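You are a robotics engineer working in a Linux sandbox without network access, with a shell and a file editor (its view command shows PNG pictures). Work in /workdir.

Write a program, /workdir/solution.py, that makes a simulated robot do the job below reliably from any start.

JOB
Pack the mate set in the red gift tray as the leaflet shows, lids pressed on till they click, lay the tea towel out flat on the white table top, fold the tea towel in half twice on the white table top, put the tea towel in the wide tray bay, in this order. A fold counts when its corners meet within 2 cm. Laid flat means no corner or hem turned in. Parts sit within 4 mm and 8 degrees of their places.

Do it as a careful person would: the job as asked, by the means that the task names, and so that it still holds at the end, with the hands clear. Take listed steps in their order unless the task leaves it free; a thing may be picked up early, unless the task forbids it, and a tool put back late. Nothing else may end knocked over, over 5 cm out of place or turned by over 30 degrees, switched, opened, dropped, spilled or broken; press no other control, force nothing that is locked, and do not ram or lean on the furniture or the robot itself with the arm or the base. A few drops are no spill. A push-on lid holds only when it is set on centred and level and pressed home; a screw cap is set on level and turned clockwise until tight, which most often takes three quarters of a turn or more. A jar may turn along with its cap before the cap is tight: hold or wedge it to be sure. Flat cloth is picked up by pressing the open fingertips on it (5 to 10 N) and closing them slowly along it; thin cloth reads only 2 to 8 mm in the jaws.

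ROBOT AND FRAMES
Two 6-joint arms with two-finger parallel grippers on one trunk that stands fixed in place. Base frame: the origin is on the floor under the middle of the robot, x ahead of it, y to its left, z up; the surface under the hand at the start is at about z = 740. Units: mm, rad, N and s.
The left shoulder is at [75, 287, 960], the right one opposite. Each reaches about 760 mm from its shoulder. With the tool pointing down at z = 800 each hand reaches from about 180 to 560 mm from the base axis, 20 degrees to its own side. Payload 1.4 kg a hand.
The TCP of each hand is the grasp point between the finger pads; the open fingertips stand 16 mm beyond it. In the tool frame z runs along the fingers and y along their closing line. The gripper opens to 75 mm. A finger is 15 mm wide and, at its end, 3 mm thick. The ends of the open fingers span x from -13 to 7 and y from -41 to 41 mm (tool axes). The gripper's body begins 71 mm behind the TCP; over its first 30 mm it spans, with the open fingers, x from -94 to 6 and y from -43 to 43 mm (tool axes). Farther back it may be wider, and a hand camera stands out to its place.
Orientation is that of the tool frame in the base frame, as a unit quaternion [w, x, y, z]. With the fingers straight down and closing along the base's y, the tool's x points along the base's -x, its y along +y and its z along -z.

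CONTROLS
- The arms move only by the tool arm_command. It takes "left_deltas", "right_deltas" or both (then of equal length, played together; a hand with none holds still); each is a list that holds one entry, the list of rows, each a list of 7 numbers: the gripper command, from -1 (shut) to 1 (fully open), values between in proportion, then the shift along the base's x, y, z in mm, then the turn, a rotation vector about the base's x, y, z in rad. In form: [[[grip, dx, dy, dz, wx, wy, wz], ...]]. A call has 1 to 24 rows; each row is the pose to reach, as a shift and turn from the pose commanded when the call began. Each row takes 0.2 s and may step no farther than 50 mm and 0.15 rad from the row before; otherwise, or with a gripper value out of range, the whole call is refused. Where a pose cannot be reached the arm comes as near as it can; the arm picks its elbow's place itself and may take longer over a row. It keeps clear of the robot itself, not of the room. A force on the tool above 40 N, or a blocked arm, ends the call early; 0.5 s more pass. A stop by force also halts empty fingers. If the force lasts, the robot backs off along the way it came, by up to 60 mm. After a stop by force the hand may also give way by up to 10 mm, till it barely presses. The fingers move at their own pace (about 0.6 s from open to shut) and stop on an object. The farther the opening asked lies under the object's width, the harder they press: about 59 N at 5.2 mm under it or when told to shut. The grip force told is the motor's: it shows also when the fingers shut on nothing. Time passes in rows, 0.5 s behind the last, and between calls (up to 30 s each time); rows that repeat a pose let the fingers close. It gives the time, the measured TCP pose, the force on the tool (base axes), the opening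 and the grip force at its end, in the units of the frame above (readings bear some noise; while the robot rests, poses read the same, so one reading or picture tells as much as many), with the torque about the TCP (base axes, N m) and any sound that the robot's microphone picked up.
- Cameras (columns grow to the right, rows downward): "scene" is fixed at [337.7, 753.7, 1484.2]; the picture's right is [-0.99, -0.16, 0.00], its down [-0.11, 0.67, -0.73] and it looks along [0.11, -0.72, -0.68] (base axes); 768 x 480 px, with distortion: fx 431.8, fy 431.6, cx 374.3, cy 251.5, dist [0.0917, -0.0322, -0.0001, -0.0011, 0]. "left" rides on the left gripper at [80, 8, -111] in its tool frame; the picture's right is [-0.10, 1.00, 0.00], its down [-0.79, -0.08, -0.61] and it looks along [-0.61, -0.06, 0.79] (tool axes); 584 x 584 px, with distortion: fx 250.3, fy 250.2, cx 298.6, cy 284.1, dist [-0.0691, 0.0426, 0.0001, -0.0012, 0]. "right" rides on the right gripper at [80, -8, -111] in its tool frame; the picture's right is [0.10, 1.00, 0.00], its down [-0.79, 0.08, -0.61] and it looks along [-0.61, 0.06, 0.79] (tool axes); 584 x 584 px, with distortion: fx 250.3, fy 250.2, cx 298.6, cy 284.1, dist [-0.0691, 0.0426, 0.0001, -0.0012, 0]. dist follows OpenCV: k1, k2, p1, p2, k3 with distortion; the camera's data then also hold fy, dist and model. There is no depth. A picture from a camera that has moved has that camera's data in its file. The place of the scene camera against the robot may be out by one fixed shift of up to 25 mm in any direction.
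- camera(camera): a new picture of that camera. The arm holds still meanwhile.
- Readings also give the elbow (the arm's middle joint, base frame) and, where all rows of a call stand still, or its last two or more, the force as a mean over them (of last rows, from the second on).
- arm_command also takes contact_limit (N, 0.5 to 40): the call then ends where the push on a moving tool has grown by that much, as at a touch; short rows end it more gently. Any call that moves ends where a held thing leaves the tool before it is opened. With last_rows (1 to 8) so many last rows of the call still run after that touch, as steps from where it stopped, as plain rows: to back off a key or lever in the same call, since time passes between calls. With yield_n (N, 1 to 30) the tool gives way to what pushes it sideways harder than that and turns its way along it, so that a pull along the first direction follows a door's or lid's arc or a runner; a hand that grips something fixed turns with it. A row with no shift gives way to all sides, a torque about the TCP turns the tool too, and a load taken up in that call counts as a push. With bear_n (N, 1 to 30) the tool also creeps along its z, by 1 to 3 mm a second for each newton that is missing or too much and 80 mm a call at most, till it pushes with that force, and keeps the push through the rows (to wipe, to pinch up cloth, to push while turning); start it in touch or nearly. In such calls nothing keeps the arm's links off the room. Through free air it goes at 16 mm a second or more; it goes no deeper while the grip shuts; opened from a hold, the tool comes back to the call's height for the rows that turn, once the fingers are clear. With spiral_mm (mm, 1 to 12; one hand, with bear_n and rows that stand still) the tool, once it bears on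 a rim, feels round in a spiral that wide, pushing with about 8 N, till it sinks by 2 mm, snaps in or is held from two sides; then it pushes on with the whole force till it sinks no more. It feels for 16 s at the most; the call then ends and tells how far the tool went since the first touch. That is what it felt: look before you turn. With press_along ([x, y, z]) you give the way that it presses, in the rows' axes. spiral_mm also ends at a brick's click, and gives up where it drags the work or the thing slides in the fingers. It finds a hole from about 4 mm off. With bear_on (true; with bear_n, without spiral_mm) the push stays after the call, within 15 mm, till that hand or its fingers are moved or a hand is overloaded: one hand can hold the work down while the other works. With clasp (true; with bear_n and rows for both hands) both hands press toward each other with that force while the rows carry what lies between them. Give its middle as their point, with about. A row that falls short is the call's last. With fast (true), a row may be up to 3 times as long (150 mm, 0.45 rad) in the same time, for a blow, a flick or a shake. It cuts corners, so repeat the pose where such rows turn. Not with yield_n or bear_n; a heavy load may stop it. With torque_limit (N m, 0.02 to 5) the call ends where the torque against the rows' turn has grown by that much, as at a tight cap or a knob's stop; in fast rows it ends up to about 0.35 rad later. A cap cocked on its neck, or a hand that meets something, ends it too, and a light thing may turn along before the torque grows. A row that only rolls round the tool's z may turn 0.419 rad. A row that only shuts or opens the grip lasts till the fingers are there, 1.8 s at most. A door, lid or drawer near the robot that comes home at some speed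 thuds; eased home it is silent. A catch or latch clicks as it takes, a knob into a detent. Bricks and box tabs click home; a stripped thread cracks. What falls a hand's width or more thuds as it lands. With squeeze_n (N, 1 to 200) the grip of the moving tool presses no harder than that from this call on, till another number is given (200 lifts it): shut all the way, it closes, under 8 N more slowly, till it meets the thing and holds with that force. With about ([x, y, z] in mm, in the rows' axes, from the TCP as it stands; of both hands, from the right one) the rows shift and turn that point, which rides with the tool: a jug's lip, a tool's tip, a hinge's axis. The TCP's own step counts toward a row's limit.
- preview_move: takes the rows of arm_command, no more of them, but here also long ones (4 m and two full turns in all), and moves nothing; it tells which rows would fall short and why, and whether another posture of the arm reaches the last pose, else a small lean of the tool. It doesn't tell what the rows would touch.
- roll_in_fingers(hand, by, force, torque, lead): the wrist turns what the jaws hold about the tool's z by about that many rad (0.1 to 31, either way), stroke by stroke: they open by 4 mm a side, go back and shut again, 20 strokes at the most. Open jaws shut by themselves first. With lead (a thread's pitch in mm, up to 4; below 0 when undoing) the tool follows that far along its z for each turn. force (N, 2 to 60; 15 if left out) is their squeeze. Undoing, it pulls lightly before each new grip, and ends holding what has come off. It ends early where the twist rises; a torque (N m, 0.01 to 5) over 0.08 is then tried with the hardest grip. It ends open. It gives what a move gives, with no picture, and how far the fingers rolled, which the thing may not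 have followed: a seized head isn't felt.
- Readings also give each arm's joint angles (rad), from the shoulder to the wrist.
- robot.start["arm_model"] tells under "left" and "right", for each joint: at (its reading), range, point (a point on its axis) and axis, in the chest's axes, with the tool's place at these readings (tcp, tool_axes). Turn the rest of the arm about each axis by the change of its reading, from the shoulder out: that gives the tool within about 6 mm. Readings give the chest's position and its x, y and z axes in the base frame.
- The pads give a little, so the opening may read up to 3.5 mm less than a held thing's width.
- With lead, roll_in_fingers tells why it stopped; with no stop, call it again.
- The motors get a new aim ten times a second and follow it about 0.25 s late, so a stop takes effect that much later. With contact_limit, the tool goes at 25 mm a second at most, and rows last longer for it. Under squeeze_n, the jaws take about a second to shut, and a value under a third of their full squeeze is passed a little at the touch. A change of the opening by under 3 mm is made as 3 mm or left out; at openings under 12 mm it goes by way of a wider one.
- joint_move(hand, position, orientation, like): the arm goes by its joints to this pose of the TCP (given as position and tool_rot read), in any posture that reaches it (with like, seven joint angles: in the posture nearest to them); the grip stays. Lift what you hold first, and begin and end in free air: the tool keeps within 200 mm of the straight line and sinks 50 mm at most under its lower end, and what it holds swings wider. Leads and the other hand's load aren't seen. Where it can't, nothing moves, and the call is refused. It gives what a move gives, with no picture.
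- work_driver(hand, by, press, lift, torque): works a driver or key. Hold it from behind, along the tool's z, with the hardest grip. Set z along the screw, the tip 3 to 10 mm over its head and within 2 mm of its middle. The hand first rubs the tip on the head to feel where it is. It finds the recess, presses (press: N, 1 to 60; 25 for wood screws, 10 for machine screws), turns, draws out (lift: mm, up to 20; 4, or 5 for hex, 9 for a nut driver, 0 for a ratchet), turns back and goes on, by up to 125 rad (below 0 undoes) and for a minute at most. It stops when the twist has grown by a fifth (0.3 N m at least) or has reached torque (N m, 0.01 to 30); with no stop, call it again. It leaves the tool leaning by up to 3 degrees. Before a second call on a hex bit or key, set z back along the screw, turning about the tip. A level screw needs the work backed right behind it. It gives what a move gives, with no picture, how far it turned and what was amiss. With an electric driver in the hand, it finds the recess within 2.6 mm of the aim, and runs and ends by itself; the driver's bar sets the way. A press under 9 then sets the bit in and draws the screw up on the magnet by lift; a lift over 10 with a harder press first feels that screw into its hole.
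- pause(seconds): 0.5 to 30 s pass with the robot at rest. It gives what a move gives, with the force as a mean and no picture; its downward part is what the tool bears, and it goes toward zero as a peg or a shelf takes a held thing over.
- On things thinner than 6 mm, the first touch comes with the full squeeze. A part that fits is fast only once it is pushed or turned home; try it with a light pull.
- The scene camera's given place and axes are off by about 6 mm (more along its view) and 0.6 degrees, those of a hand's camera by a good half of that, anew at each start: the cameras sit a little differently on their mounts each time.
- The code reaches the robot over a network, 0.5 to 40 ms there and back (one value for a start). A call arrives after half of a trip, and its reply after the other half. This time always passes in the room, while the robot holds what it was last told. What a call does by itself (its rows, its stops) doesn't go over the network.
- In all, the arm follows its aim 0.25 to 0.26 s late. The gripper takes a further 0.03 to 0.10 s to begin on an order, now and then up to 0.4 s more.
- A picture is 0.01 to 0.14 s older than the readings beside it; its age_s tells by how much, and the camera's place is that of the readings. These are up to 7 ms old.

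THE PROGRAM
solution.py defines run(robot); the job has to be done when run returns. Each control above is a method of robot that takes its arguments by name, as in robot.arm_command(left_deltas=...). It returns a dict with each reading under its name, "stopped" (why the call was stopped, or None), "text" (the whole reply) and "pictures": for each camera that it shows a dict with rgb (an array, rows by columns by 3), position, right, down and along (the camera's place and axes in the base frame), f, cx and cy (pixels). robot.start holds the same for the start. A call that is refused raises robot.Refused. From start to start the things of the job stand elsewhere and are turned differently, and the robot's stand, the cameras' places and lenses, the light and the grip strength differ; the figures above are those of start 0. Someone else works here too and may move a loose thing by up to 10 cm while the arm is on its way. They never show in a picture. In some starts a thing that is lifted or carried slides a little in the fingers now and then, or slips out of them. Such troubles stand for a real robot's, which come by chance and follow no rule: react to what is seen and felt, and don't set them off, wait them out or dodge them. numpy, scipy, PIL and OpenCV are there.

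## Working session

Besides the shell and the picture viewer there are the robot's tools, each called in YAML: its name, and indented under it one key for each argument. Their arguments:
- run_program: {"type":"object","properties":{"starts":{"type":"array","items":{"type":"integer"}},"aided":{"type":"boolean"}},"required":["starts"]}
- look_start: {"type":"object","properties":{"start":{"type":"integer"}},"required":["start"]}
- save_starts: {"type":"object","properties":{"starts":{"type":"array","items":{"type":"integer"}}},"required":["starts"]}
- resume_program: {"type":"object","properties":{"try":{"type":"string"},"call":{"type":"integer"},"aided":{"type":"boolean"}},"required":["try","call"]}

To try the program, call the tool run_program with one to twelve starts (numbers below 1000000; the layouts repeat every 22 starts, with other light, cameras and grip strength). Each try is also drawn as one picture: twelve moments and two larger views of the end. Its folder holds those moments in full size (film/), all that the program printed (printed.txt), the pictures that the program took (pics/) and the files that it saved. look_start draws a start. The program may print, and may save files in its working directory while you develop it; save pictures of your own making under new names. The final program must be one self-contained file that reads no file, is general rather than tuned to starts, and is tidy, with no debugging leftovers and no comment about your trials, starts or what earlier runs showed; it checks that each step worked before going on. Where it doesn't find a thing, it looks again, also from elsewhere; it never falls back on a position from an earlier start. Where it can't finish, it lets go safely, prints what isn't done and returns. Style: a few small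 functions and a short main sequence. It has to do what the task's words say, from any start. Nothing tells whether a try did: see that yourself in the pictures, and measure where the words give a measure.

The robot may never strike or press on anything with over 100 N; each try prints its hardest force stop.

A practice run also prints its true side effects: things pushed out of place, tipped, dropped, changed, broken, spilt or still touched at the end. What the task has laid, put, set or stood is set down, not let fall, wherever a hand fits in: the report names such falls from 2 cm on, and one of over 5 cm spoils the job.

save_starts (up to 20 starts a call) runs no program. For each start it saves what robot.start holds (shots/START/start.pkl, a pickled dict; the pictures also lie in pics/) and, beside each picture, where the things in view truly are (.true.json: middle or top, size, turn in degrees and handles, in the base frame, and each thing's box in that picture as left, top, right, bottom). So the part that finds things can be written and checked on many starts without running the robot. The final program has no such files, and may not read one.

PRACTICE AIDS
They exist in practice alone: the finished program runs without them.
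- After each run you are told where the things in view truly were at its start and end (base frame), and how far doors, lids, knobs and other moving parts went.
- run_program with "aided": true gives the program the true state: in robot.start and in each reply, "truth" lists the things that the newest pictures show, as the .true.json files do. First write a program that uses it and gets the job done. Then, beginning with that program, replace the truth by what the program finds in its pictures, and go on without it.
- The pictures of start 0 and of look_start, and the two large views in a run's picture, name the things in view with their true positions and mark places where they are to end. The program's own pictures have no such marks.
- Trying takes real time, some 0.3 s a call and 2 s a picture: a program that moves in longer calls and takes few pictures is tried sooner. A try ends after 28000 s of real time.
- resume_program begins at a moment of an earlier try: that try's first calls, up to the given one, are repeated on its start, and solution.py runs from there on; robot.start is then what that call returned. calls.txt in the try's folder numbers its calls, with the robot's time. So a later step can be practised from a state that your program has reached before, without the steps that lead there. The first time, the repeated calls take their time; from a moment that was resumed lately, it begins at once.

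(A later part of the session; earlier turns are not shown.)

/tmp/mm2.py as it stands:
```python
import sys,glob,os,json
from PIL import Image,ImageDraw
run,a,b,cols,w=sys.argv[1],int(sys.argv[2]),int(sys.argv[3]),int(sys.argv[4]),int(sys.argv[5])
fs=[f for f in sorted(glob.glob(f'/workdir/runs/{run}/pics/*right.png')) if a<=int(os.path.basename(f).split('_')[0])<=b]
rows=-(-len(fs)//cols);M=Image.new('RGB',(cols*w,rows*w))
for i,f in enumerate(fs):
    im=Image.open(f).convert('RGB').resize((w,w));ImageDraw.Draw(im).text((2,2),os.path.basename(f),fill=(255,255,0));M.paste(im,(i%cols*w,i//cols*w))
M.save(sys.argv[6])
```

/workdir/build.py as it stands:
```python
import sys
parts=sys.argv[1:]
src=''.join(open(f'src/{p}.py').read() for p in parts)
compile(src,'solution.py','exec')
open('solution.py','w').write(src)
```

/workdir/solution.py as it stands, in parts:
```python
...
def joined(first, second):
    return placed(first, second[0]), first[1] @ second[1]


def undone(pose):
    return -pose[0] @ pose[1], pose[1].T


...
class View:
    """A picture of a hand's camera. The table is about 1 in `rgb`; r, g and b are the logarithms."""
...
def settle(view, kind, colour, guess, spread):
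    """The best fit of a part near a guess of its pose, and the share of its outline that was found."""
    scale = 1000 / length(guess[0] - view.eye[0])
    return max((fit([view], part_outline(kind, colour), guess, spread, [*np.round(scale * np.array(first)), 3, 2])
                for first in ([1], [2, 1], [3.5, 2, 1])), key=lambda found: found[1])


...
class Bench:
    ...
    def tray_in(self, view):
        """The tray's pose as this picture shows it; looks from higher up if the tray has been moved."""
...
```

View /workdir/v/a.png

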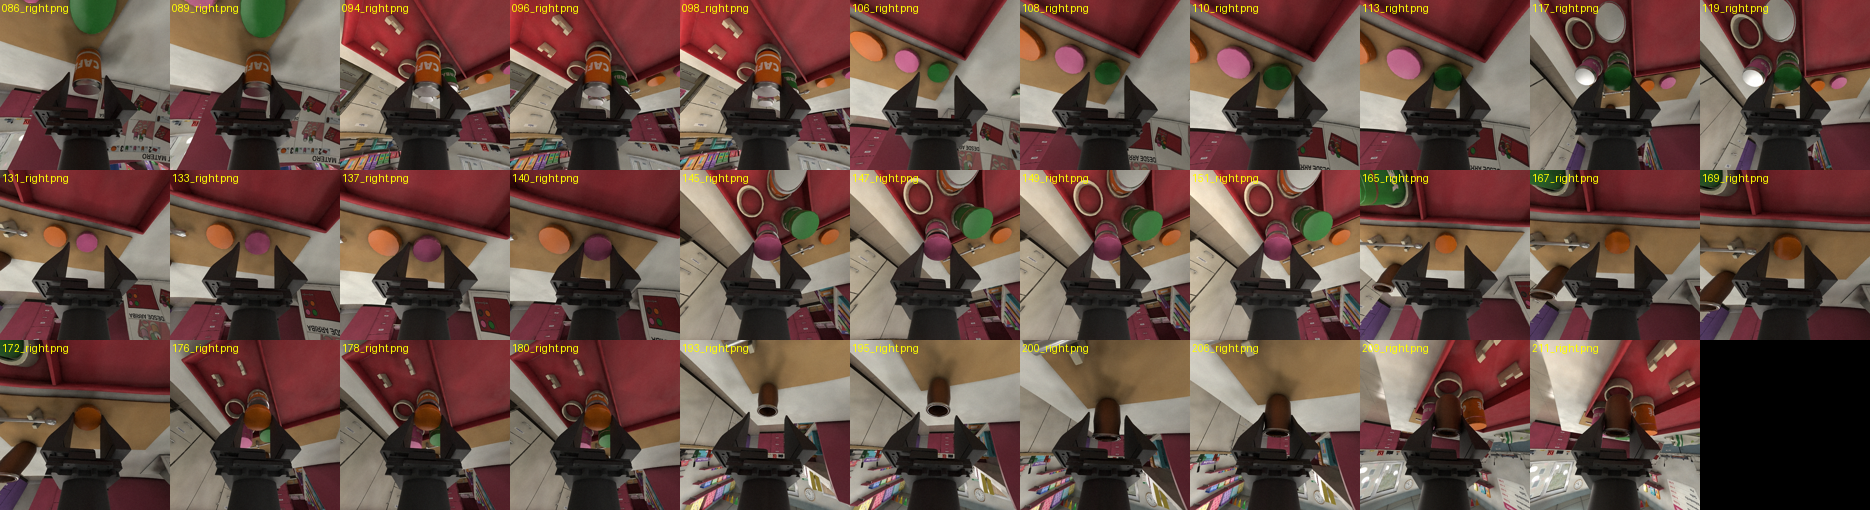

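View /workdir/v/b.png

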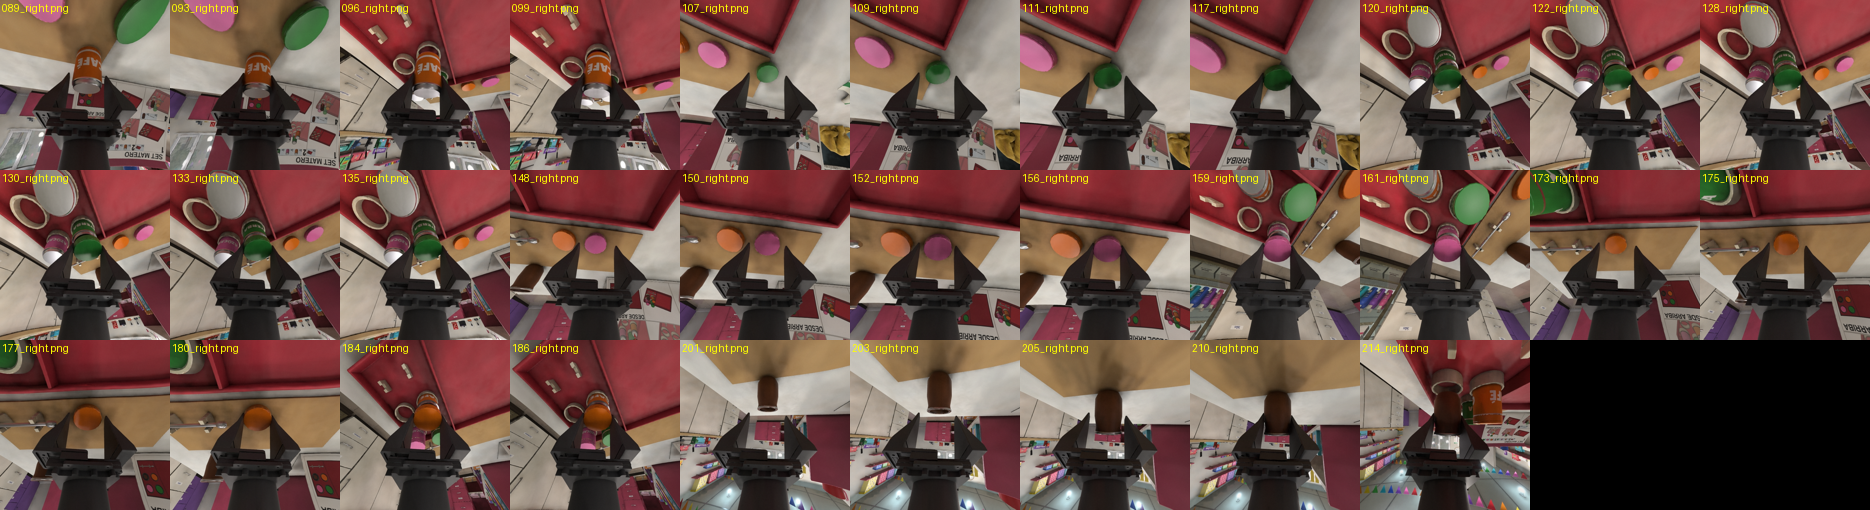

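```bash
cd /workdir; python3 /tmp/mm2.py 059_start113 125 260 10 190 v/a.png; sed -n '/^def rolled/,/^def find_straw/p' solution.py; sed -n 120,185p runs/059_start113/calls.txt | awk '{printf "%s:%s%s ", $1,$2,substr($4,1,1)}'; echo; for s in 112 122 115; do echo $s; ls runs/059_start$s/pics | grep png | awk -F_ '$1>205 && $1<290' | tr '\n' ' '; echo; done; python3 /tmp/mm2.py 059_start112 215 262 8 230 v/b.png
```

```text
def rolled(bench, straw, held):
    """The handiest pose of the hand that holds the straw so; the straw may roll about its own axis."""
    poses = [joined((straw[0], straw[1] @ about(0, np.radians(roll))), undone(held)) for roll in range(-40, 41, 2)]
    return handiest(bench.right, poses, bench.tops())


def find_straw(bench):
120:155.0a 121:156.9a 122:156.9c 123:158.5a 124:161.2a 125:161.2c 126:162.6a 127:162.6c 128:163.8a 129:163.8c 130:166.4a 131:169.8a 132:171.1a 133:172.6a 134:173.9a 135:175.1a 136:178.0a 137:179.3a 138:180.7a 139:181.8a 140:184.7a 141:186.1a 142:187.4a 143:188.6a 144:188.6c 145:190.8a 146:192.1a 147:194.4a 148:194.4c 149:196.4a 150:196.4c 151:197.9a 152:197.9c 153:200.4a 154:200.4c 155:203.8a 156:203.8c 157:205.8a 158:205.8c 159:212.0a 160:213.2a 161:214.4a 162:214.4c 163:217.3a 164:218.6a 165:222.6a 166:222.6c 167:225.8a 168:225.8c 169:229.6a 170:229.6c 171:230.8a 172:230.8c 173:231.9a 174:233.6a 175:233.6c 176:235.2a 177:237.9a 178:237.9c 179:239.3a 180:239.4c 181:242.0a 182:245.3a 183:246.6a 184:248.1a 185:249.5a 
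112
206_right.png 209_right.png 211_right.png 218_right.png 220_right.png 223_right.png 230_right.png 232_right.png 238_right.png 241_left.png 243_left.png 245_left.png 248_left.png 251_right.png 253_right.png 263_left.png 265_left.png 267_left.png 280_right.png 282_right.png 284_right.png 
122
210_right.png 214_right.png 216_right.png 218_right.png 220_right.png 227_right.png 230_right.png 232_right.png 241_right.png 243_right.png 245_right.png 251_right.png 254_left.png 256_left.png 258_left.png 260_left.png 264_right.png 266_right.png 268_right.png 270_right.png 280_left.png 282_left.png 284_left.png 
115
207_right.png 209_right.png 216_right.png 218_right.png 223_right.png 227_left.png 229_left.png 231_left.png 233_left.png 237_right.png 239_right.png 248_left.png 250_left.png 252_left.png 265_right.png 267_right.png 270_right.png 
```

View /workdir/v/a.png

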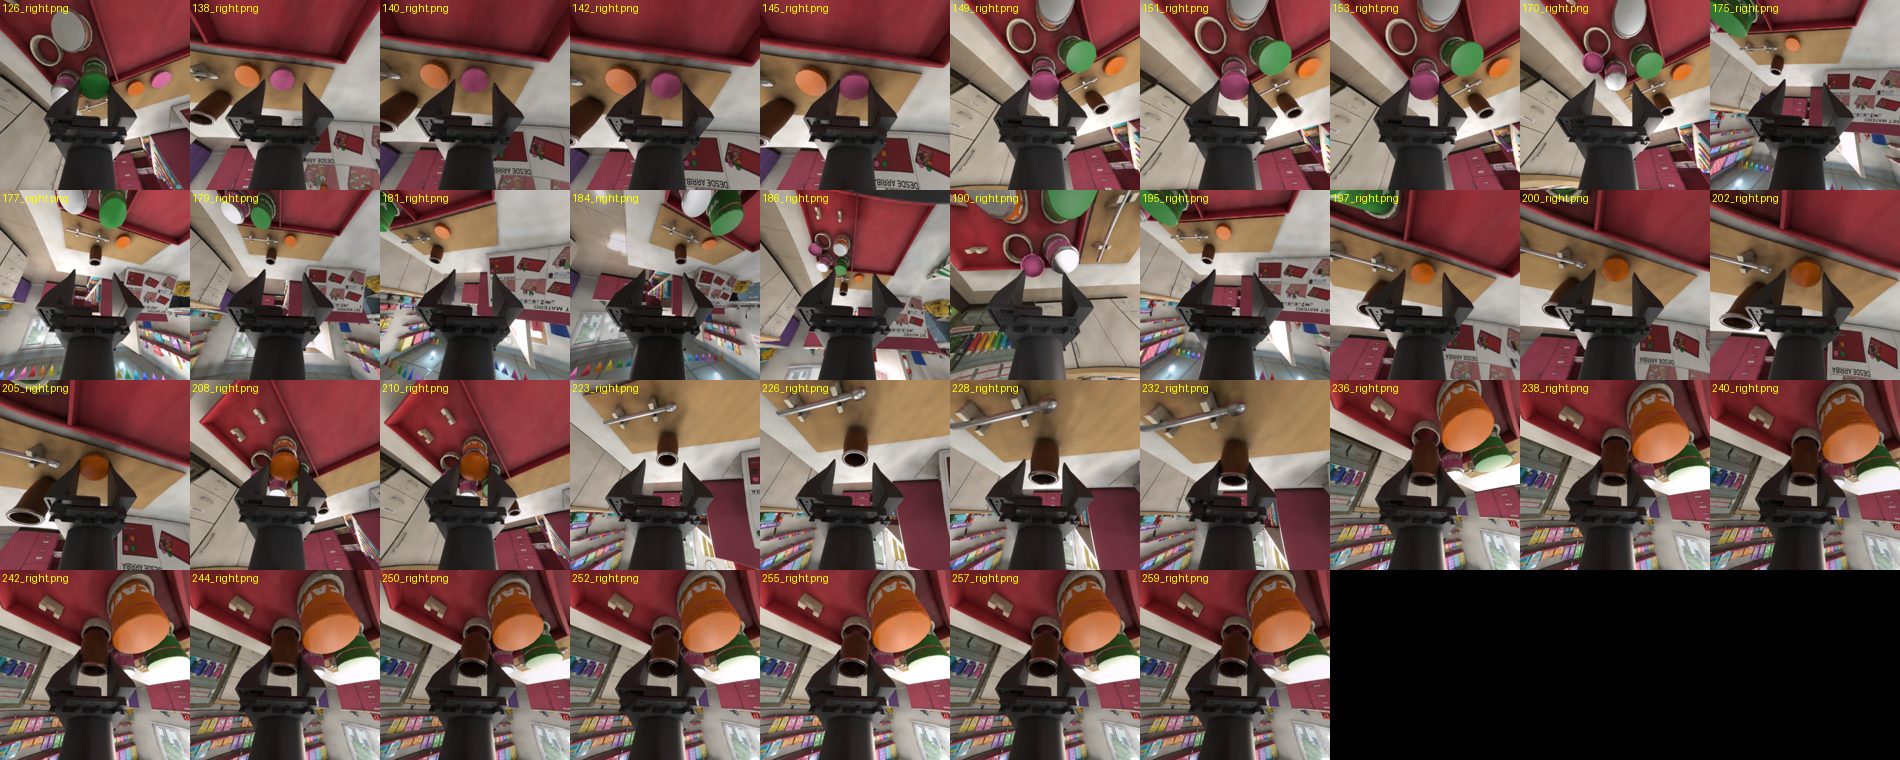

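View /workdir/v/b.png

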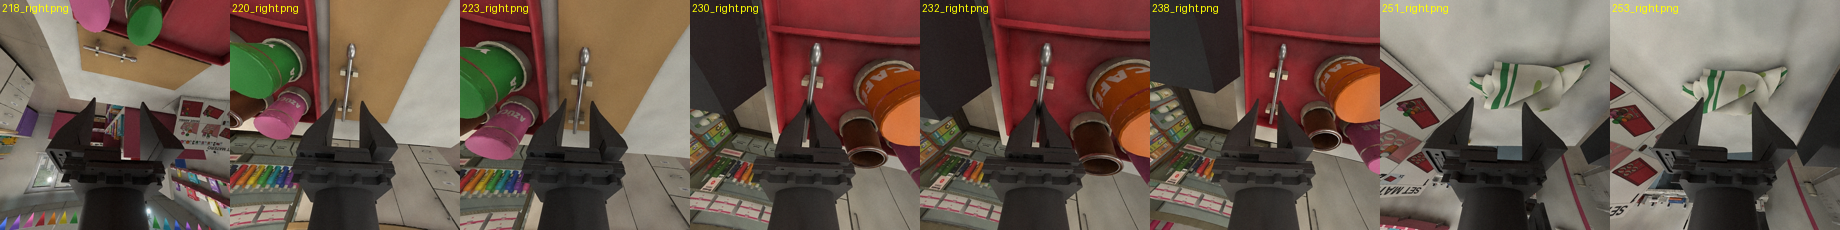

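```bash
cd /workdir; sed -n '/^def settle/,/^def spot_straw/p' solution.py | head -70; sed -n '/    def tray_in/,/    def place_tray/p' solution.py; grep -n "def begin" -A14 src/debug.py; grep -n "TRUTH" src/debug.py | head; sed -n '/^def lead_in/,/^def put_in/p' src/pack.py
```

```text
def settle(view, kind, colour, guess, spread):
    """The best fit of a part near a guess of its pose, and the share of its outline that was found."""
    scale = 1000 / length(guess[0] - view.eye[0])
    return max((fit([view], part_outline(kind, colour), guess, spread, [*np.round(scale * np.array(first)), 3, 2])
                for first in ([1], [2, 1], [3.5, 2, 1])), key=lambda found: found[1])


def grounds(view):
    """How much each pixel looks like the board, and like the tray rather than its red gleam on steel."""
    red = cv2.morphologyEx(view.r - view.g, cv2.MORPH_OPEN, np.ones((5, 5)))
    return ramp(view.g - view.b, 0.05, 0.45), ramp(red, 0.25, 1.1)


def straw_outline(view, eye):
    """The straw lies along its x, with the bulb at the positive end."""
    across, layer = unit(np.cross(eye, [1, 0, 0])) * np.sign(eye[2]), -np.maximum(*grounds(view))
    angles = np.radians(np.linspace(-125, 125, 22))[:, None]
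    bulb = [66.5, 0, 0] + 11 * np.cos(angles) * [1, 0, 0] + 6.7 * np.sin(angles) * across
    return [(line([-74, 0, 0], [52, 0, 0], 24)[::side] - side * 3.6 * across, layer) for side in (1, -1)] + [(bulb, layer)]


def spot_straw(view, near, reach):
    def tray_in(self, view):
        """The tray's pose as this picture shows it; looks from higher up if the tray has been moved."""
        for key, pose in self.poses.items():
            view.hide(placed(pose, np.vstack([circle(z * UP, RADIUS + 2.5) for z in (20 * (key in self.packed), HEIGHTS[key[0]] + 2)])))
        pose, share = max((fit([view], tray_outline, self.tray, [8, 8, 3, 1, 1, 2], reaches) for reaches in ((10, 5, 3, 2), (24, 12, 6, 3, 2))),
                          key=lambda found: found[1])
        if share < 0.4:
            return None
        self.place_tray(pose)
        return pose

    def place_tray(self, pose):
57:def begin(b):
58-    BENCH.append(b); TAG[0] = 'survey'
59-    if TRUTH: b.d = b.tray[0] - at(TRUTH['red gift tray']['centre'], TABLE)
60-def corners_truth():
61-    if 'tea towel' not in TRUTH: return ''
62-    c = corners(); return (pdist(c[:, :2]) - pdist([[0, 0], [465, 0], [465, 349], [0, 349]])).round().astype(int).tolist(), (c[:, 2] - 741).astype(int).tolist(), TRUTH['tea towel']['lies_open'], TRUTH['tea towel']['top_z']
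63-def pairs():
64-    if 'tea towel' not in TRUTH: return ''
65-    c = corners(); return ' '.join(f"{i}{j}:{(c[i] - c[j]).astype(int).tolist()}" for i, j in ((0, 3), (1, 2), (3, 2))).replace(', ', ',') + f' max {pdist(c).max():.0f}'
9:TRUTH = {}
24:    for t in reply.get('truth') or []: TRUTH[t['name']] = t
27:    t = TRUTH.get('tea towel')
32:    return np.array(TRUTH['tea towel']['own_corners'])
44:    if NAMES[key] not in TRUTH: return ''
45:    t, tr = TRUTH[NAMES[key]], TRUTH['red gift tray']
59:    if TRUTH: b.d = b.tray[0] - at(TRUTH['red gift tray']['centre'], TABLE)
61:    if 'tea towel' not in TRUTH: return ''
62:    c = corners(); return (pdist(c[:, :2]) - pdist([[0, 0], [465, 0], [465, 349], [0, 349]])).round().astype(int).tolist(), (c[:, 2] - 741).astype(int).tolist(), TRUTH['tea towel']['lies_open'], TRUTH['tea towel']['top_z']
64:    if 'tea towel' not in TRUTH: return ''
def lead_in(arm, rows, pushes, feel):
    """Leads a held part home, feeling round for its seat if it is to and the part does not clearly sink in. Returns how high it stays."""
    point, frame = rows[-1]
    play({arm: rows}, pushes=pushes)
    say('short', arm.point[2] - point[2] + 1)  #D
    if feel and arm.point[2] > point[2] - 2.2:
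        play({arm: [(spot, frame) for spot in [*circle(point, 3.5, 0, 495, 12), point, point]]}, pushes=6)
        say('RESULT felt', arm.point - point)  #D
    short = arm.point[2] - point[2]
    ease(arm)
    return short


def put_in(bench, key, held):
```

```bash
cd /workdir; cat > src/x38.py <<'E'
def pack_straw(b): pass
def pack_towel(b): pass
_pack_part = pack_part
def pack_part(b, k):
    if k[0] != 'cup': _pack_part(b, k)
_press = press_lid
def lid_state(bench, key, label):
    view = View(bench.right)
    pose, share = settle(view, *key, bench.seat(key), [6, 6, 3, 6, 6, 0])
    tray = bench.tray_in(view) or bench.tray
    seat = bench.seat(key, tray)
    seen = joined(undone(seat), pose)
    lid, tin = TRUTH.get(NAMES[key]), TRUTH.get(NAMES[('tin', key[1])])
    say('RESULT lid', label, key[1], 'seen', seen[0].round(1), 'tilt', round(np.degrees(np.arccos(min(seen[1][2, 2], 1))), 1), 'share', round(share, 2),
        'true', lid and tin and (np.array(lid['centre']) - tin['centre']).round(1), 'clicks', bench.right.clicks)
def press_lid(bench, key):
    lid_state(bench, key, 'before')
    _press(bench, key)
    lid_state(bench, key, 'after')
E
python3 build.py core vision tray parts pack towel hands fold main debug x38; python3 -c "
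import runpy;g=runpy.run_path('/workdir/solution.py');print(g['NAMES'])"
```

```text
{('tin', 'green'): 'green yerba tin', ('tin', 'pink'): 'pink sugar tin', ('tin', 'orange'): 'orange coffee tin', ('cup', 'cup'): 'wooden mate cup', ('lid', 'green'): 'green tin lid', ('lid', 'pink'): 'pink tin lid', ('lid', 'orange'): 'orange tin lid', 'straw': 'steel drinking straw'}
```

run_program:
  starts: [113,91,135,157,112,122,114,121,117,119]
  aided: true

```text
start 113: the program ran to its end; ended at 213 s after 174 calls; force stops 0; side effects: none; picture: runs/060_start113/film.png
truly, at the start (base frame, mm): green yerba tin middle [656.0, -364.0, 787.0], turned 65.0 degrees; pink sugar tin middle [577.0, -576.0, 789.0], turned 74.0 degrees; orange coffee tin middle [618.0, -161.0, 787.0], turned 132.0 degrees; wooden mate cup middle [600.0, -465.0, 785.0], turned -90.0 degrees; steel drinking straw middle [517.0, -510.0, 770.0], turned -90.0 degrees; green tin lid middle [518.0, -215.0, 754.0], turned -90.0 degrees; pink tin lid middle [518.0, -295.0, 754.0], turned -90.0 degrees; orange tin lid middle [518.0, -375.0, 754.0], turned -90.0 degrees; tea towel middle [360.0, 95.0, 769.0], its own corners [[335.0, 73.0, 741.0], [496.0, 90.0, 741.0], [413.0, 27.0, 782.0], [222.0, 47.0, 741.0]], 17% lying open; white table top top [520.0, -90.0, 740.0], turned -90.0 degrees; wide tray bay top [310.0, -301.0, 745.0], turned -90.0 degrees; red gift tray middle [310.0, -390.0, 757.0], turned -90.0 degrees; mate set board middle [560.0, -390.0, 758.0], turned -90.0 degrees
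truly, at the end (base frame, mm): green yerba tin middle [406.0, -473.0, 788.0], turned 41.0 degrees; pink sugar tin middle [405.0, -556.0, 788.0], turned 49.0 degrees; orange coffee tin middle [316.0, -472.0, 788.0], turned 71.0 degrees; wooden mate cup middle [600.0, -465.0, 785.0], turned -90.0 degrees; steel drinking straw middle [517.0, -510.0, 770.0], turned -90.0 degrees; green tin lid middle [406.0, -473.0, 831.0], turned -131.0 degrees; pink tin lid middle [405.0, -556.0, 831.0], turned -130.0 degrees; orange tin lid middle [316.0, -472.0, 831.0], turned -143.0 degrees; tea towel middle [360.0, 95.0, 769.0], its own corners [[335.0, 73.0, 741.0], [496.0, 90.0, 741.0], [413.0, 27.0, 782.0], [222.0, 47.0, 741.0]], 17% lying open; white table top top [520.0, -90.0, 740.0], turned -90.0 degrees; wide tray bay top [310.0, -301.0, 745.0], turned -90.0 degrees; red gift tray middle [310.0, -390.0, 757.0], turned -90.0 degrees; mate set board middle [560.0, -390.0, 758.0], turned -90.0 degrees

start 91: the program ran to its end; ended at 207 s after 171 calls; force stops 0; side effects: none; picture: runs/060_start91/film.png
truly, at the start (base frame, mm): green yerba tin middle [656.0, -364.0, 787.0], turned 65.0 degrees; pink sugar tin middle [577.0, -576.0, 789.0], turned 74.0 degrees; orange coffee tin middle [618.0, -161.0, 787.0], turned 132.0 degrees; wooden mate cup middle [600.0, -465.0, 785.0], turned -90.0 degrees; steel drinking straw middle [517.0, -510.0, 770.0], turned -90.0 degrees; green tin lid middle [518.0, -215.0, 754.0], turned -90.0 degrees; pink tin lid middle [518.0, -295.0, 754.0], turned -90.0 degrees; orange tin lid middle [518.0, -375.0, 754.0], turned -90.0 degrees; tea towel middle [360.0, 95.0, 769.0], its own corners [[335.0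, 73.0, 741.0], [496.0, 90.0, 741.0], [413.0, 27.0, 782.0], [222.0, 47.0, 741.0]], 17% lying open; white table top top [520.0, -90.0, 740.0], turned -90.0 degrees; wide tray bay top [310.0, -301.0, 745.0], turned -90.0 degrees; red gift tray middle [310.0, -390.0, 757.0], turned -90.0 degrees; mate set board middle [560.0, -390.0, 758.0], turned -90.0 degrees
truly, at the end (base frame, mm): green yerba tin middle [405.0, -473.0, 788.0], turned 42.0 degrees; pink sugar tin middle [405.0, -557.0, 788.0], turned 49.0 degrees; orange coffee tin middle [315.0, -472.0, 788.0], turned 70.0 degrees; wooden mate cup middle [600.0, -465.0, 785.0], turned -90.0 degrees; steel drinking straw middle [517.0, -510.0, 770.0], turned -90.0 degrees; green tin lid middle [405.0, -473.0, 831.0], turned -131.0 degrees; pink tin lid middle [405.0, -557.0, 831.0], turned -130.0 degrees; orange tin lid middle [315.0, -472.0, 831.0], turned -146.0 degrees; tea towel middle [360.0, 95.0, 769.0], its own corners [[335.0, 73.0, 741.0], [496.0, 90.0, 741.0], [413.0, 27.0, 782.0], [222.0, 47.0, 741.0]], 17% lying open; white table top top [520.0, -90.0, 740.0], turned -90.0 degrees; wide tray bay top [310.0, -301.0, 745.0], turned -90.0 degrees; red gift tray middle [310.0, -390.0, 757.0], turned -90.0 degrees; mate set board middle [560.0, -390.0, 758.0], turned -90.0 degrees

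start 135: the program ran to its end; ended at 216 s after 179 calls; force stops 0; side effects: none; picture: runs/060_start135/film.png
truly, at the start (base frame, mm): green yerba tin middle [656.0, -364.0, 787.0], turned 65.0 degrees; pink sugar tin middle [577.0, -576.0, 789.0], turned 74.0 degrees; orange coffee tin middle [618.0, -161.0, 787.0], turned 132.0 degrees; wooden mate cup middle [600.0, -465.0, 785.0], turned -90.0 degrees; steel drinking straw middle [517.0, -510.0, 770.0], turned -90.0 degrees; green tin lid middle [518.0, -215.0, 754.0], turned -90.0 degrees; pink tin lid middle [518.0, -295.0, 754.0], turned -90.0 degrees; orange tin lid middle [518.0, -375.0, 754.0], turned -90.0 degrees; tea towel middle [360.0, 95.0, 769.0], its own corners [[335.0, 73.0, 741.0], [496.0, 90.0, 741.0], [413.0, 27.0, 782.0], [222.0, 47.0, 741.0]], 17% lying open; white table top top [520.0, -90.0, 740.0], turned -90.0 degrees; wide tray bay top [310.0, -301.0, 745.0], turned -90.0 degrees; red gift tray middle [310.0, -390.0, 757.0], turned -90.0 degrees; mate set board middle [560.0, -390.0, 758.0], turned -90.0 degrees
truly, at the end (base frame, mm): green yerba tin middle [405.0, -473.0, 788.0], turned 16.0 degrees; pink sugar tin middle [405.0, -556.0, 788.0], turned 50.0 degrees; orange coffee tin middle [315.0, -472.0, 788.0], turned 70.0 degrees; wooden mate cup middle [600.0, -465.0, 785.0], turned -90.0 degrees; steel drinking straw middle [517.0, -509.0, 770.0], turned -90.0 degrees; green tin lid middle [405.0, -473.0, 831.0], turned -133.0 degrees; pink tin lid middle [405.0, -556.0, 831.0], turned -130.0 degrees; orange tin lid middle [315.0, -472.0, 831.0], turned -139.0 degrees; tea towel middle [360.0, 95.0, 769.0], its own corners [[335.0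, 73.0, 741.0], [496.0, 90.0, 741.0], [413.0, 27.0, 782.0], [222.0, 47.0, 741.0]], 17% lying open; white table top top [520.0, -90.0, 740.0], turned -90.0 degrees; wide tray bay top [310.0, -301.0, 745.0], turned -90.0 degrees; red gift tray middle [310.0, -390.0, 757.0], turned -90.0 degrees; mate set board middle [560.0, -390.0, 758.0], turned -90.0 degrees

start 157: the program ran to its end; ended at 210 s after 171 calls; force stops 0; side effects: none; picture: runs/060_start157/film.png
truly, at the start (base frame, mm): green yerba tin middle [656.0, -364.0, 787.0], turned 65.0 degrees; pink sugar tin middle [577.0, -576.0, 789.0], turned 74.0 degrees; orange coffee tin middle [618.0, -161.0, 787.0], turned 132.0 degrees; wooden mate cup middle [600.0, -465.0, 785.0], turned -90.0 degrees; steel drinking straw middle [517.0, -510.0, 770.0], turned -90.0 degrees; green tin lid middle [518.0, -215.0, 754.0], turned -90.0 degrees; pink tin lid middle [518.0, -295.0, 754.0], turned -90.0 degrees; orange tin lid middle [518.0, -375.0, 754.0], turned -90.0 degrees; tea towel middle [360.0, 95.0, 769.0], its own corners [[335.0, 73.0, 741.0], [496.0, 90.0, 741.0], [413.0, 27.0, 782.0], [222.0, 47.0, 741.0]], 17% lying open; white table top top [520.0, -90.0, 740.0], turned -90.0 degrees; wide tray bay top [310.0, -301.0, 745.0], turned -90.0 degrees; red gift tray middle [310.0, -390.0, 757.0], turned -90.0 degrees; mate set board middle [560.0, -390.0, 758.0], turned -90.0 degrees
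truly, at the end (base frame, mm): green yerba tin middle [406.0, -472.0, 788.0], turned 49.0 degrees; pink sugar tin middle [405.0, -557.0, 788.0], turned 41.0 degrees; orange coffee tin middle [316.0, -472.0, 788.0], turned 70.0 degrees; wooden mate cup middle [600.0, -465.0, 785.0], turned -90.0 degrees; steel drinking straw middle [517.0, -510.0, 770.0], turned -90.0 degrees; green tin lid middle [406.0, -472.0, 831.0], turned -127.0 degrees; pink tin lid middle [405.0, -557.0, 831.0], turned -130.0 degrees; orange tin lid middle [316.0, -472.0, 831.0], turned -146.0 degrees; tea towel middle [360.0, 95.0, 769.0], its own corners [[335.0, 73.0, 741.0], [496.0, 90.0, 741.0], [413.0, 27.0, 782.0], [222.0, 47.0, 741.0]], 17% lying open; white table top top [520.0, -90.0, 740.0], turned -90.0 degrees; wide tray bay top [310.0, -301.0, 745.0], turned -90.0 degrees; red gift tray middle [310.0, -390.0, 757.0], turned -90.0 degrees; mate set board middle [560.0, -390.0, 758.0], turned -90.0 degrees

start 112: the program ran to its end; ended at 298 s after 247 calls; force stops 0; side effects: none; picture: runs/060_start112/film.png
truly, at the start (base frame, mm): green yerba tin middle [600.0, -245.0, 789.0], turned -90.0 degrees; pink sugar tin middle [617.0, -336.0, 789.0], turned -146.0 degrees; orange coffee tin middle [602.0, -134.0, 789.0], turned 124.0 degrees; wooden mate cup middle [633.0, -499.0, 785.0], turned -156.0 degrees; steel drinking straw middle [517.0, -459.0, 770.0], turned -90.0 degrees; green tin lid middle [518.0, -165.0, 754.0], turned -90.0 degrees; pink tin lid middle [518.0, -245.0, 754.0], turned -90.0 degrees; orange tin lid middle [518.0, -325.0, 754.0], turned -90.0 degrees; tea towel middle [377.0, 155.0, 764.0], its own corners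 [[360.0, 144.0, 741.0], [521.0, 132.0, 741.0], [421.0, 77.0, 741.0], [236.0, 141.0, 741.0]], 18% lying open; white table top top [520.0, -40.0, 740.0], turned -90.0 degrees; wide tray bay top [310.0, -251.0, 745.0], turned -90.0 degrees; red gift tray middle [310.0, -340.0, 757.0], turned -90.0 degrees; mate set board middle [560.0, -340.0, 758.0], turned -90.0 degrees
truly, at the end (base frame, mm): green yerba tin middle [404.0, -422.0, 788.0], turned -116.0 degrees; pink sugar tin middle [404.0, -505.0, 788.0], turned 174.0 degrees; orange coffee tin middle [315.0, -422.0, 788.0], turned 60.0 degrees; wooden mate cup middle [633.0, -499.0, 785.0], turned -156.0 degrees; steel drinking straw middle [517.0, -459.0, 770.0], turned -90.0 degrees; green tin lid middle [404.0, -422.0, 831.0], turned -124.0 degrees; pink tin lid middle [437.0, -563.0, 768.0], turned -175.0 degrees; orange tin lid middle [315.0, -422.0, 831.0], turned -114.0 degrees; tea towel middle [377.0, 155.0, 764.0], its own corners [[360.0, 144.0, 741.0], [521.0, 132.0, 741.0], [421.0, 77.0, 741.0], [236.0, 141.0, 741.0]], 18% lying open; white table top top [520.0, -40.0, 740.0], turned -90.0 degrees; wide tray bay top [310.0, -251.0, 745.0], turned -90.0 degrees; red gift tray middle [310.0, -340.0, 757.0], turned -90.0 degrees; mate set board middle [560.0, -340.0, 758.0], turned -90.0 degrees
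Not done: the pink lid is not packed.

start 122: the program ran to its end; ended at 214 s after 179 calls; force stops 0; side effects: none; picture: runs/060_start122/film.png
truly, at the start (base frame, mm): green yerba tin middle [600.0, -295.0, 789.0], turned -90.0 degrees; pink sugar tin middle [600.0, -375.0, 789.0], turned -90.0 degrees; orange coffee tin middle [600.0, -215.0, 789.0], turned -90.0 degrees; wooden mate cup middle [656.0, -498.0, 783.0], turned -96.0 degrees; steel drinking straw middle [518.0, -509.0, 770.0], turned -90.0 degrees; green tin lid middle [516.0, -168.0, 753.0], turned 18.0 degrees; pink tin lid middle [518.0, -295.0, 754.0], turned -90.0 degrees; orange tin lid middle [518.0, -375.0, 754.0], turned -90.0 degrees; tea towel middle [409.0, 132.0, 764.0], its own corners [[399.0, 112.0, 741.0], [532.0, 190.0, 741.0], [489.0, 76.0, 741.0], [299.0, 53.0, 741.0]], 18% lying open; white table top top [520.0, -90.0, 740.0], turned -90.0 degrees; wide tray bay top [310.0, -301.0, 745.0], turned -90.0 degrees; red gift tray middle [310.0, -390.0, 757.0], turned -90.0 degrees; mate set board middle [560.0, -390.0, 758.0], turned -90.0 degrees
truly, at the end (base frame, mm): green yerba tin middle [405.0, -471.0, 788.0], turned -113.0 degrees; pink sugar tin middle [405.0, -556.0, 788.0], turned -122.0 degrees; orange coffee tin middle [315.0, -472.0, 788.0], turned -130.0 degrees; wooden mate cup middle [656.0, -498.0, 783.0], turned -96.0 degrees; steel drinking straw middle [518.0, -509.0, 770.0], turned -90.0 degrees; green tin lid middle [405.0, -471.0, 831.0], turned -30.0 degrees; pink tin lid middle [405.0, -556.0, 831.0], turned -154.0 degrees; orange tin lid middle [315.0, -472.0, 831.0], turned -114.0 degrees; tea towel middle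 [409.0, 132.0, 764.0], its own corners [[399.0, 112.0, 741.0], [532.0, 190.0, 741.0], [489.0, 76.0, 741.0], [299.0, 53.0, 741.0]], 18% lying open; white table top top [520.0, -90.0, 740.0], turned -90.0 degrees; wide tray bay top [310.0, -301.0, 745.0], turned -90.0 degrees; red gift tray middle [310.0, -390.0, 757.0], turned -90.0 degrees; mate set board middle [560.0, -390.0, 758.0], turned -90.0 degrees

start 114: the program ran to its end; ended at 214 s after 177 calls; force stops 0; side effects: none; picture: runs/060_start114/film.png
truly, at the start (base frame, mm): green yerba tin middle [592.0, -232.0, 789.0], turned -16.0 degrees; pink sugar tin middle [566.0, -465.0, 789.0], turned 86.0 degrees; orange coffee tin middle [628.0, -91.0, 789.0], turned 49.0 degrees; wooden mate cup middle [636.0, -323.0, 785.0], turned -68.0 degrees; steel drinking straw middle [515.0, -420.0, 770.0], turned -90.0 degrees; green tin lid middle [516.0, -125.0, 754.0], turned -90.0 degrees; pink tin lid middle [516.0, -205.0, 754.0], turned -90.0 degrees; orange tin lid middle [516.0, -285.0, 754.0], turned -90.0 degrees; tea towel middle [365.0, 202.0, 764.0], its own corners [[334.0, 200.0, 741.0], [498.0, 203.0, 741.0], [412.0, 131.0, 741.0], [206.0, 194.0, 741.0]], 19% lying open; white table top top [520.0, 10.0, 740.0], turned -90.0 degrees; wide tray bay top [310.0, -201.0, 745.0], turned -90.0 degrees; red gift tray middle [310.0, -290.0, 757.0], turned -90.0 degrees; mate set board middle [558.0, -300.0, 758.0], turned -90.0 degrees; mate set leaflet middle [697.0, 200.0, 873.0], turned -76.0 degrees
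truly, at the end (base frame, mm): green yerba tin middle [405.0, -371.0, 788.0], turned -32.0 degrees; pink sugar tin middle [404.0, -457.0, 788.0], turned 70.0 degrees; orange coffee tin middle [316.0, -372.0, 788.0], turned -30.0 degrees; wooden mate cup middle [636.0, -323.0, 785.0], turned -68.0 degrees; steel drinking straw middle [515.0, -420.0, 770.0], turned -90.0 degrees; green tin lid middle [405.0, -371.0, 831.0], turned -123.0 degrees; pink tin lid middle [404.0, -457.0, 831.0], turned -122.0 degrees; orange tin lid middle [316.0, -372.0, 831.0], turned -90.0 degrees; tea towel middle [365.0, 202.0, 764.0], its own corners [[334.0, 200.0, 741.0], [498.0, 203.0, 741.0], [412.0, 131.0, 741.0], [206.0, 194.0, 741.0]], 19% lying open; wide tray bay top [310.0, -201.0, 745.0], turned -90.0 degrees; red gift tray middle [310.0, -290.0, 757.0], turned -90.0 degrees; mate set board middle [558.0, -300.0, 758.0], turned -90.0 degrees

start 121: the program ran to its end; ended at 218 s after 176 calls; force stops 0; side effects: none; picture: runs/060_start121/film.png
truly, at the start (base frame, mm): green yerba tin middle [595.0, -453.0, 789.0], turned -136.0 degrees; pink sugar tin middle [600.0, -275.0, 789.0], turned -90.0 degrees; orange coffee tin middle [618.0, -90.0, 789.0], turned 9.0 degrees; wooden mate cup middle [600.0, -365.0, 785.0], turned -90.0 degrees; steel drinking straw middle [517.0, -409.0, 770.0], turned -90.0 degrees; green tin lid middle [518.0, -115.0, 754.0], turned -90.0 degrees; pink tin lid middle [548.0, -199.0, 754.0], turned 1.0 degrees; orange tin lid middle [637.0, -188.0, 754.0], turned 23.0 degrees; tea towel middle [351.0, 199.0, 766.0], its own corners [[323.0, 185.0, 741.0], [486.0, 197.0, 741.0], [399.0, 121.0, 755.0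], [180.0, 215.0, 741.0]], 19% lying open; white table top top [520.0, 10.0, 740.0], turned -90.0 degrees; wide tray bay top [310.0, -201.0, 745.0], turned -90.0 degrees; red gift tray middle [310.0, -290.0, 757.0], turned -90.0 degrees; mate set board middle [560.0, -290.0, 758.0], turned -90.0 degrees
truly, at the end (base frame, mm): green yerba tin middle [404.0, -372.0, 788.0], turned -136.0 degrees; pink sugar tin middle [404.0, -456.0, 788.0], turned -130.0 degrees; orange coffee tin middle [315.0, -372.0, 788.0], turned -61.0 degrees; wooden mate cup middle [600.0, -365.0, 785.0], turned -90.0 degrees; steel drinking straw middle [517.0, -410.0, 770.0], turned -90.0 degrees; green tin lid middle [404.0, -372.0, 831.0], turned -122.0 degrees; pink tin lid middle [404.0, -456.0, 831.0], turned -40.0 degrees; orange tin lid middle [315.0, -372.0, 831.0], turned -32.0 degrees; tea towel middle [351.0, 199.0, 766.0], its own corners [[323.0, 185.0, 741.0], [486.0, 197.0, 741.0], [399.0, 121.0, 755.0], [180.0, 215.0, 741.0]], 19% lying open; wide tray bay top [310.0, -201.0, 745.0], turned -90.0 degrees; red gift tray middle [310.0, -290.0, 757.0], turned -90.0 degrees; mate set board middle [560.0, -290.0, 758.0], turned -90.0 degrees

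start 117: the program ran to its end; ended at 230 s after 186 calls; force stops 0; side effects: none; picture: runs/060_start117/film.png
truly, at the start (base frame, mm): green yerba tin middle [653.0, -193.0, 787.0], turned 25.0 degrees; pink sugar tin middle [600.0, -275.0, 789.0], turned -90.0 degrees; orange coffee tin middle [618.0, -63.0, 787.0], turned 147.0 degrees; wooden mate cup middle [575.0, -405.0, 785.0], turned 17.0 degrees; steel drinking straw middle [517.0, -410.0, 770.0], turned -90.0 degrees; green tin lid middle [518.0, -115.0, 754.0], turned -90.0 degrees; pink tin lid middle [518.0, -195.0, 754.0], turned -90.0 degrees; orange tin lid middle [518.0, -275.0, 754.0], turned -90.0 degrees; tea towel middle [388.0, 191.0, 763.0], its own corners [[368.0, 174.0, 741.0], [525.0, 175.0, 741.0], [434.0, 114.0, 749.0], [222.0, 211.0, 742.0]], 19% lying open; white table top top [520.0, 10.0, 740.0], turned -90.0 degrees; wide tray bay top [310.0, -201.0, 745.0], turned -90.0 degrees; red gift tray middle [310.0, -290.0, 757.0], turned -90.0 degrees; mate set board middle [560.0, -290.0, 758.0], turned -90.0 degrees
truly, at the end (base frame, mm): green yerba tin middle [406.0, -371.0, 788.0], turned 7.0 degrees; pink sugar tin middle [404.0, -456.0, 788.0], turned -130.0 degrees; orange coffee tin middle [316.0, -371.0, 788.0], turned 58.0 degrees; wooden mate cup middle [575.0, -405.0, 785.0], turned 16.0 degrees; steel drinking straw middle [517.0, -409.0, 770.0], turned -90.0 degrees; green tin lid middle [406.0, -371.0, 831.0], turned -121.0 degrees; pink tin lid middle [404.0, -456.0, 831.0], turned -130.0 degrees; orange tin lid middle [316.0, -371.0, 831.0], turned -115.0 degrees; tea towel middle [388.0, 191.0, 763.0], its own corners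 [[368.0, 174.0, 741.0], [525.0, 175.0, 741.0], [434.0, 114.0, 749.0], [222.0, 211.0, 742.0]], 19% lying open; wide tray bay top [310.0, -201.0, 745.0], turned -90.0 degrees; red gift tray middle [310.0, -290.0, 757.0], turned -90.0 degrees; mate set board middle [560.0, -290.0, 758.0], turned -90.0 degrees

start 119: the program ran to its end; ended at 228 s after 189 calls; force stops 0; side effects: none; picture: runs/060_start119/film.png
truly, at the start (base frame, mm): green yerba tin middle [596.0, -503.0, 789.0], turned -16.0 degrees; pink sugar tin middle [600.0, -325.0, 789.0], turned -90.0 degrees; orange coffee tin middle [607.0, -113.0, 787.0], turned -124.0 degrees; wooden mate cup middle [627.0, -405.0, 785.0], turned -103.0 degrees; steel drinking straw middle [517.0, -460.0, 770.0], turned -90.0 degrees; green tin lid middle [518.0, -165.0, 754.0], turned -90.0 degrees; pink tin lid middle [613.0, -246.0, 754.0], turned 74.0 degrees; orange tin lid middle [518.0, -325.0, 754.0], turned -90.0 degrees; tea towel middle [350.0, 132.0, 766.0], its own corners [[326.0, 122.0, 741.0], [482.0, 113.0, 741.0], [385.0, 41.0, 741.0], [212.0, 101.0, 741.0]], 19% lying open; white table top top [520.0, -40.0, 740.0], turned -90.0 degrees; wide tray bay top [310.0, -251.0, 745.0], turned -90.0 degrees; red gift tray middle [310.0, -340.0, 757.0], turned -90.0 degrees; mate set board middle [560.0, -340.0, 758.0], turned -90.0 degrees
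truly, at the end (base frame, mm): green yerba tin middle [405.0, -423.0, 788.0], turned -15.0 degrees; pink sugar tin middle [404.0, -505.0, 788.0], turned -121.0 degrees; orange coffee tin middle [316.0, -422.0, 788.0], turned 168.0 degrees; wooden mate cup middle [627.0, -405.0, 785.0], turned -103.0 degrees; steel drinking straw middle [517.0, -460.0, 770.0], turned -90.0 degrees; green tin lid middle [405.0, -423.0, 831.0], turned -122.0 degrees; pink tin lid middle [404.0, -505.0, 831.0], turned 37.0 degrees; orange tin lid middle [316.0, -422.0, 831.0], turned -89.0 degrees; tea towel middle [350.0, 132.0, 766.0], its own corners [[326.0, 122.0, 741.0], [482.0, 113.0, 741.0], [385.0, 41.0, 741.0], [212.0, 101.0, 741.0]], 19% lying open; white table top top [520.0, -40.0, 740.0], turned -90.0 degrees; wide tray bay top [310.0, -251.0, 745.0], turned -90.0 degrees; red gift tray middle [310.0, -340.0, 757.0], turned -90.0 degrees; mate set board middle [560.0, -340.0, 758.0], turned -90.0 degrees
```

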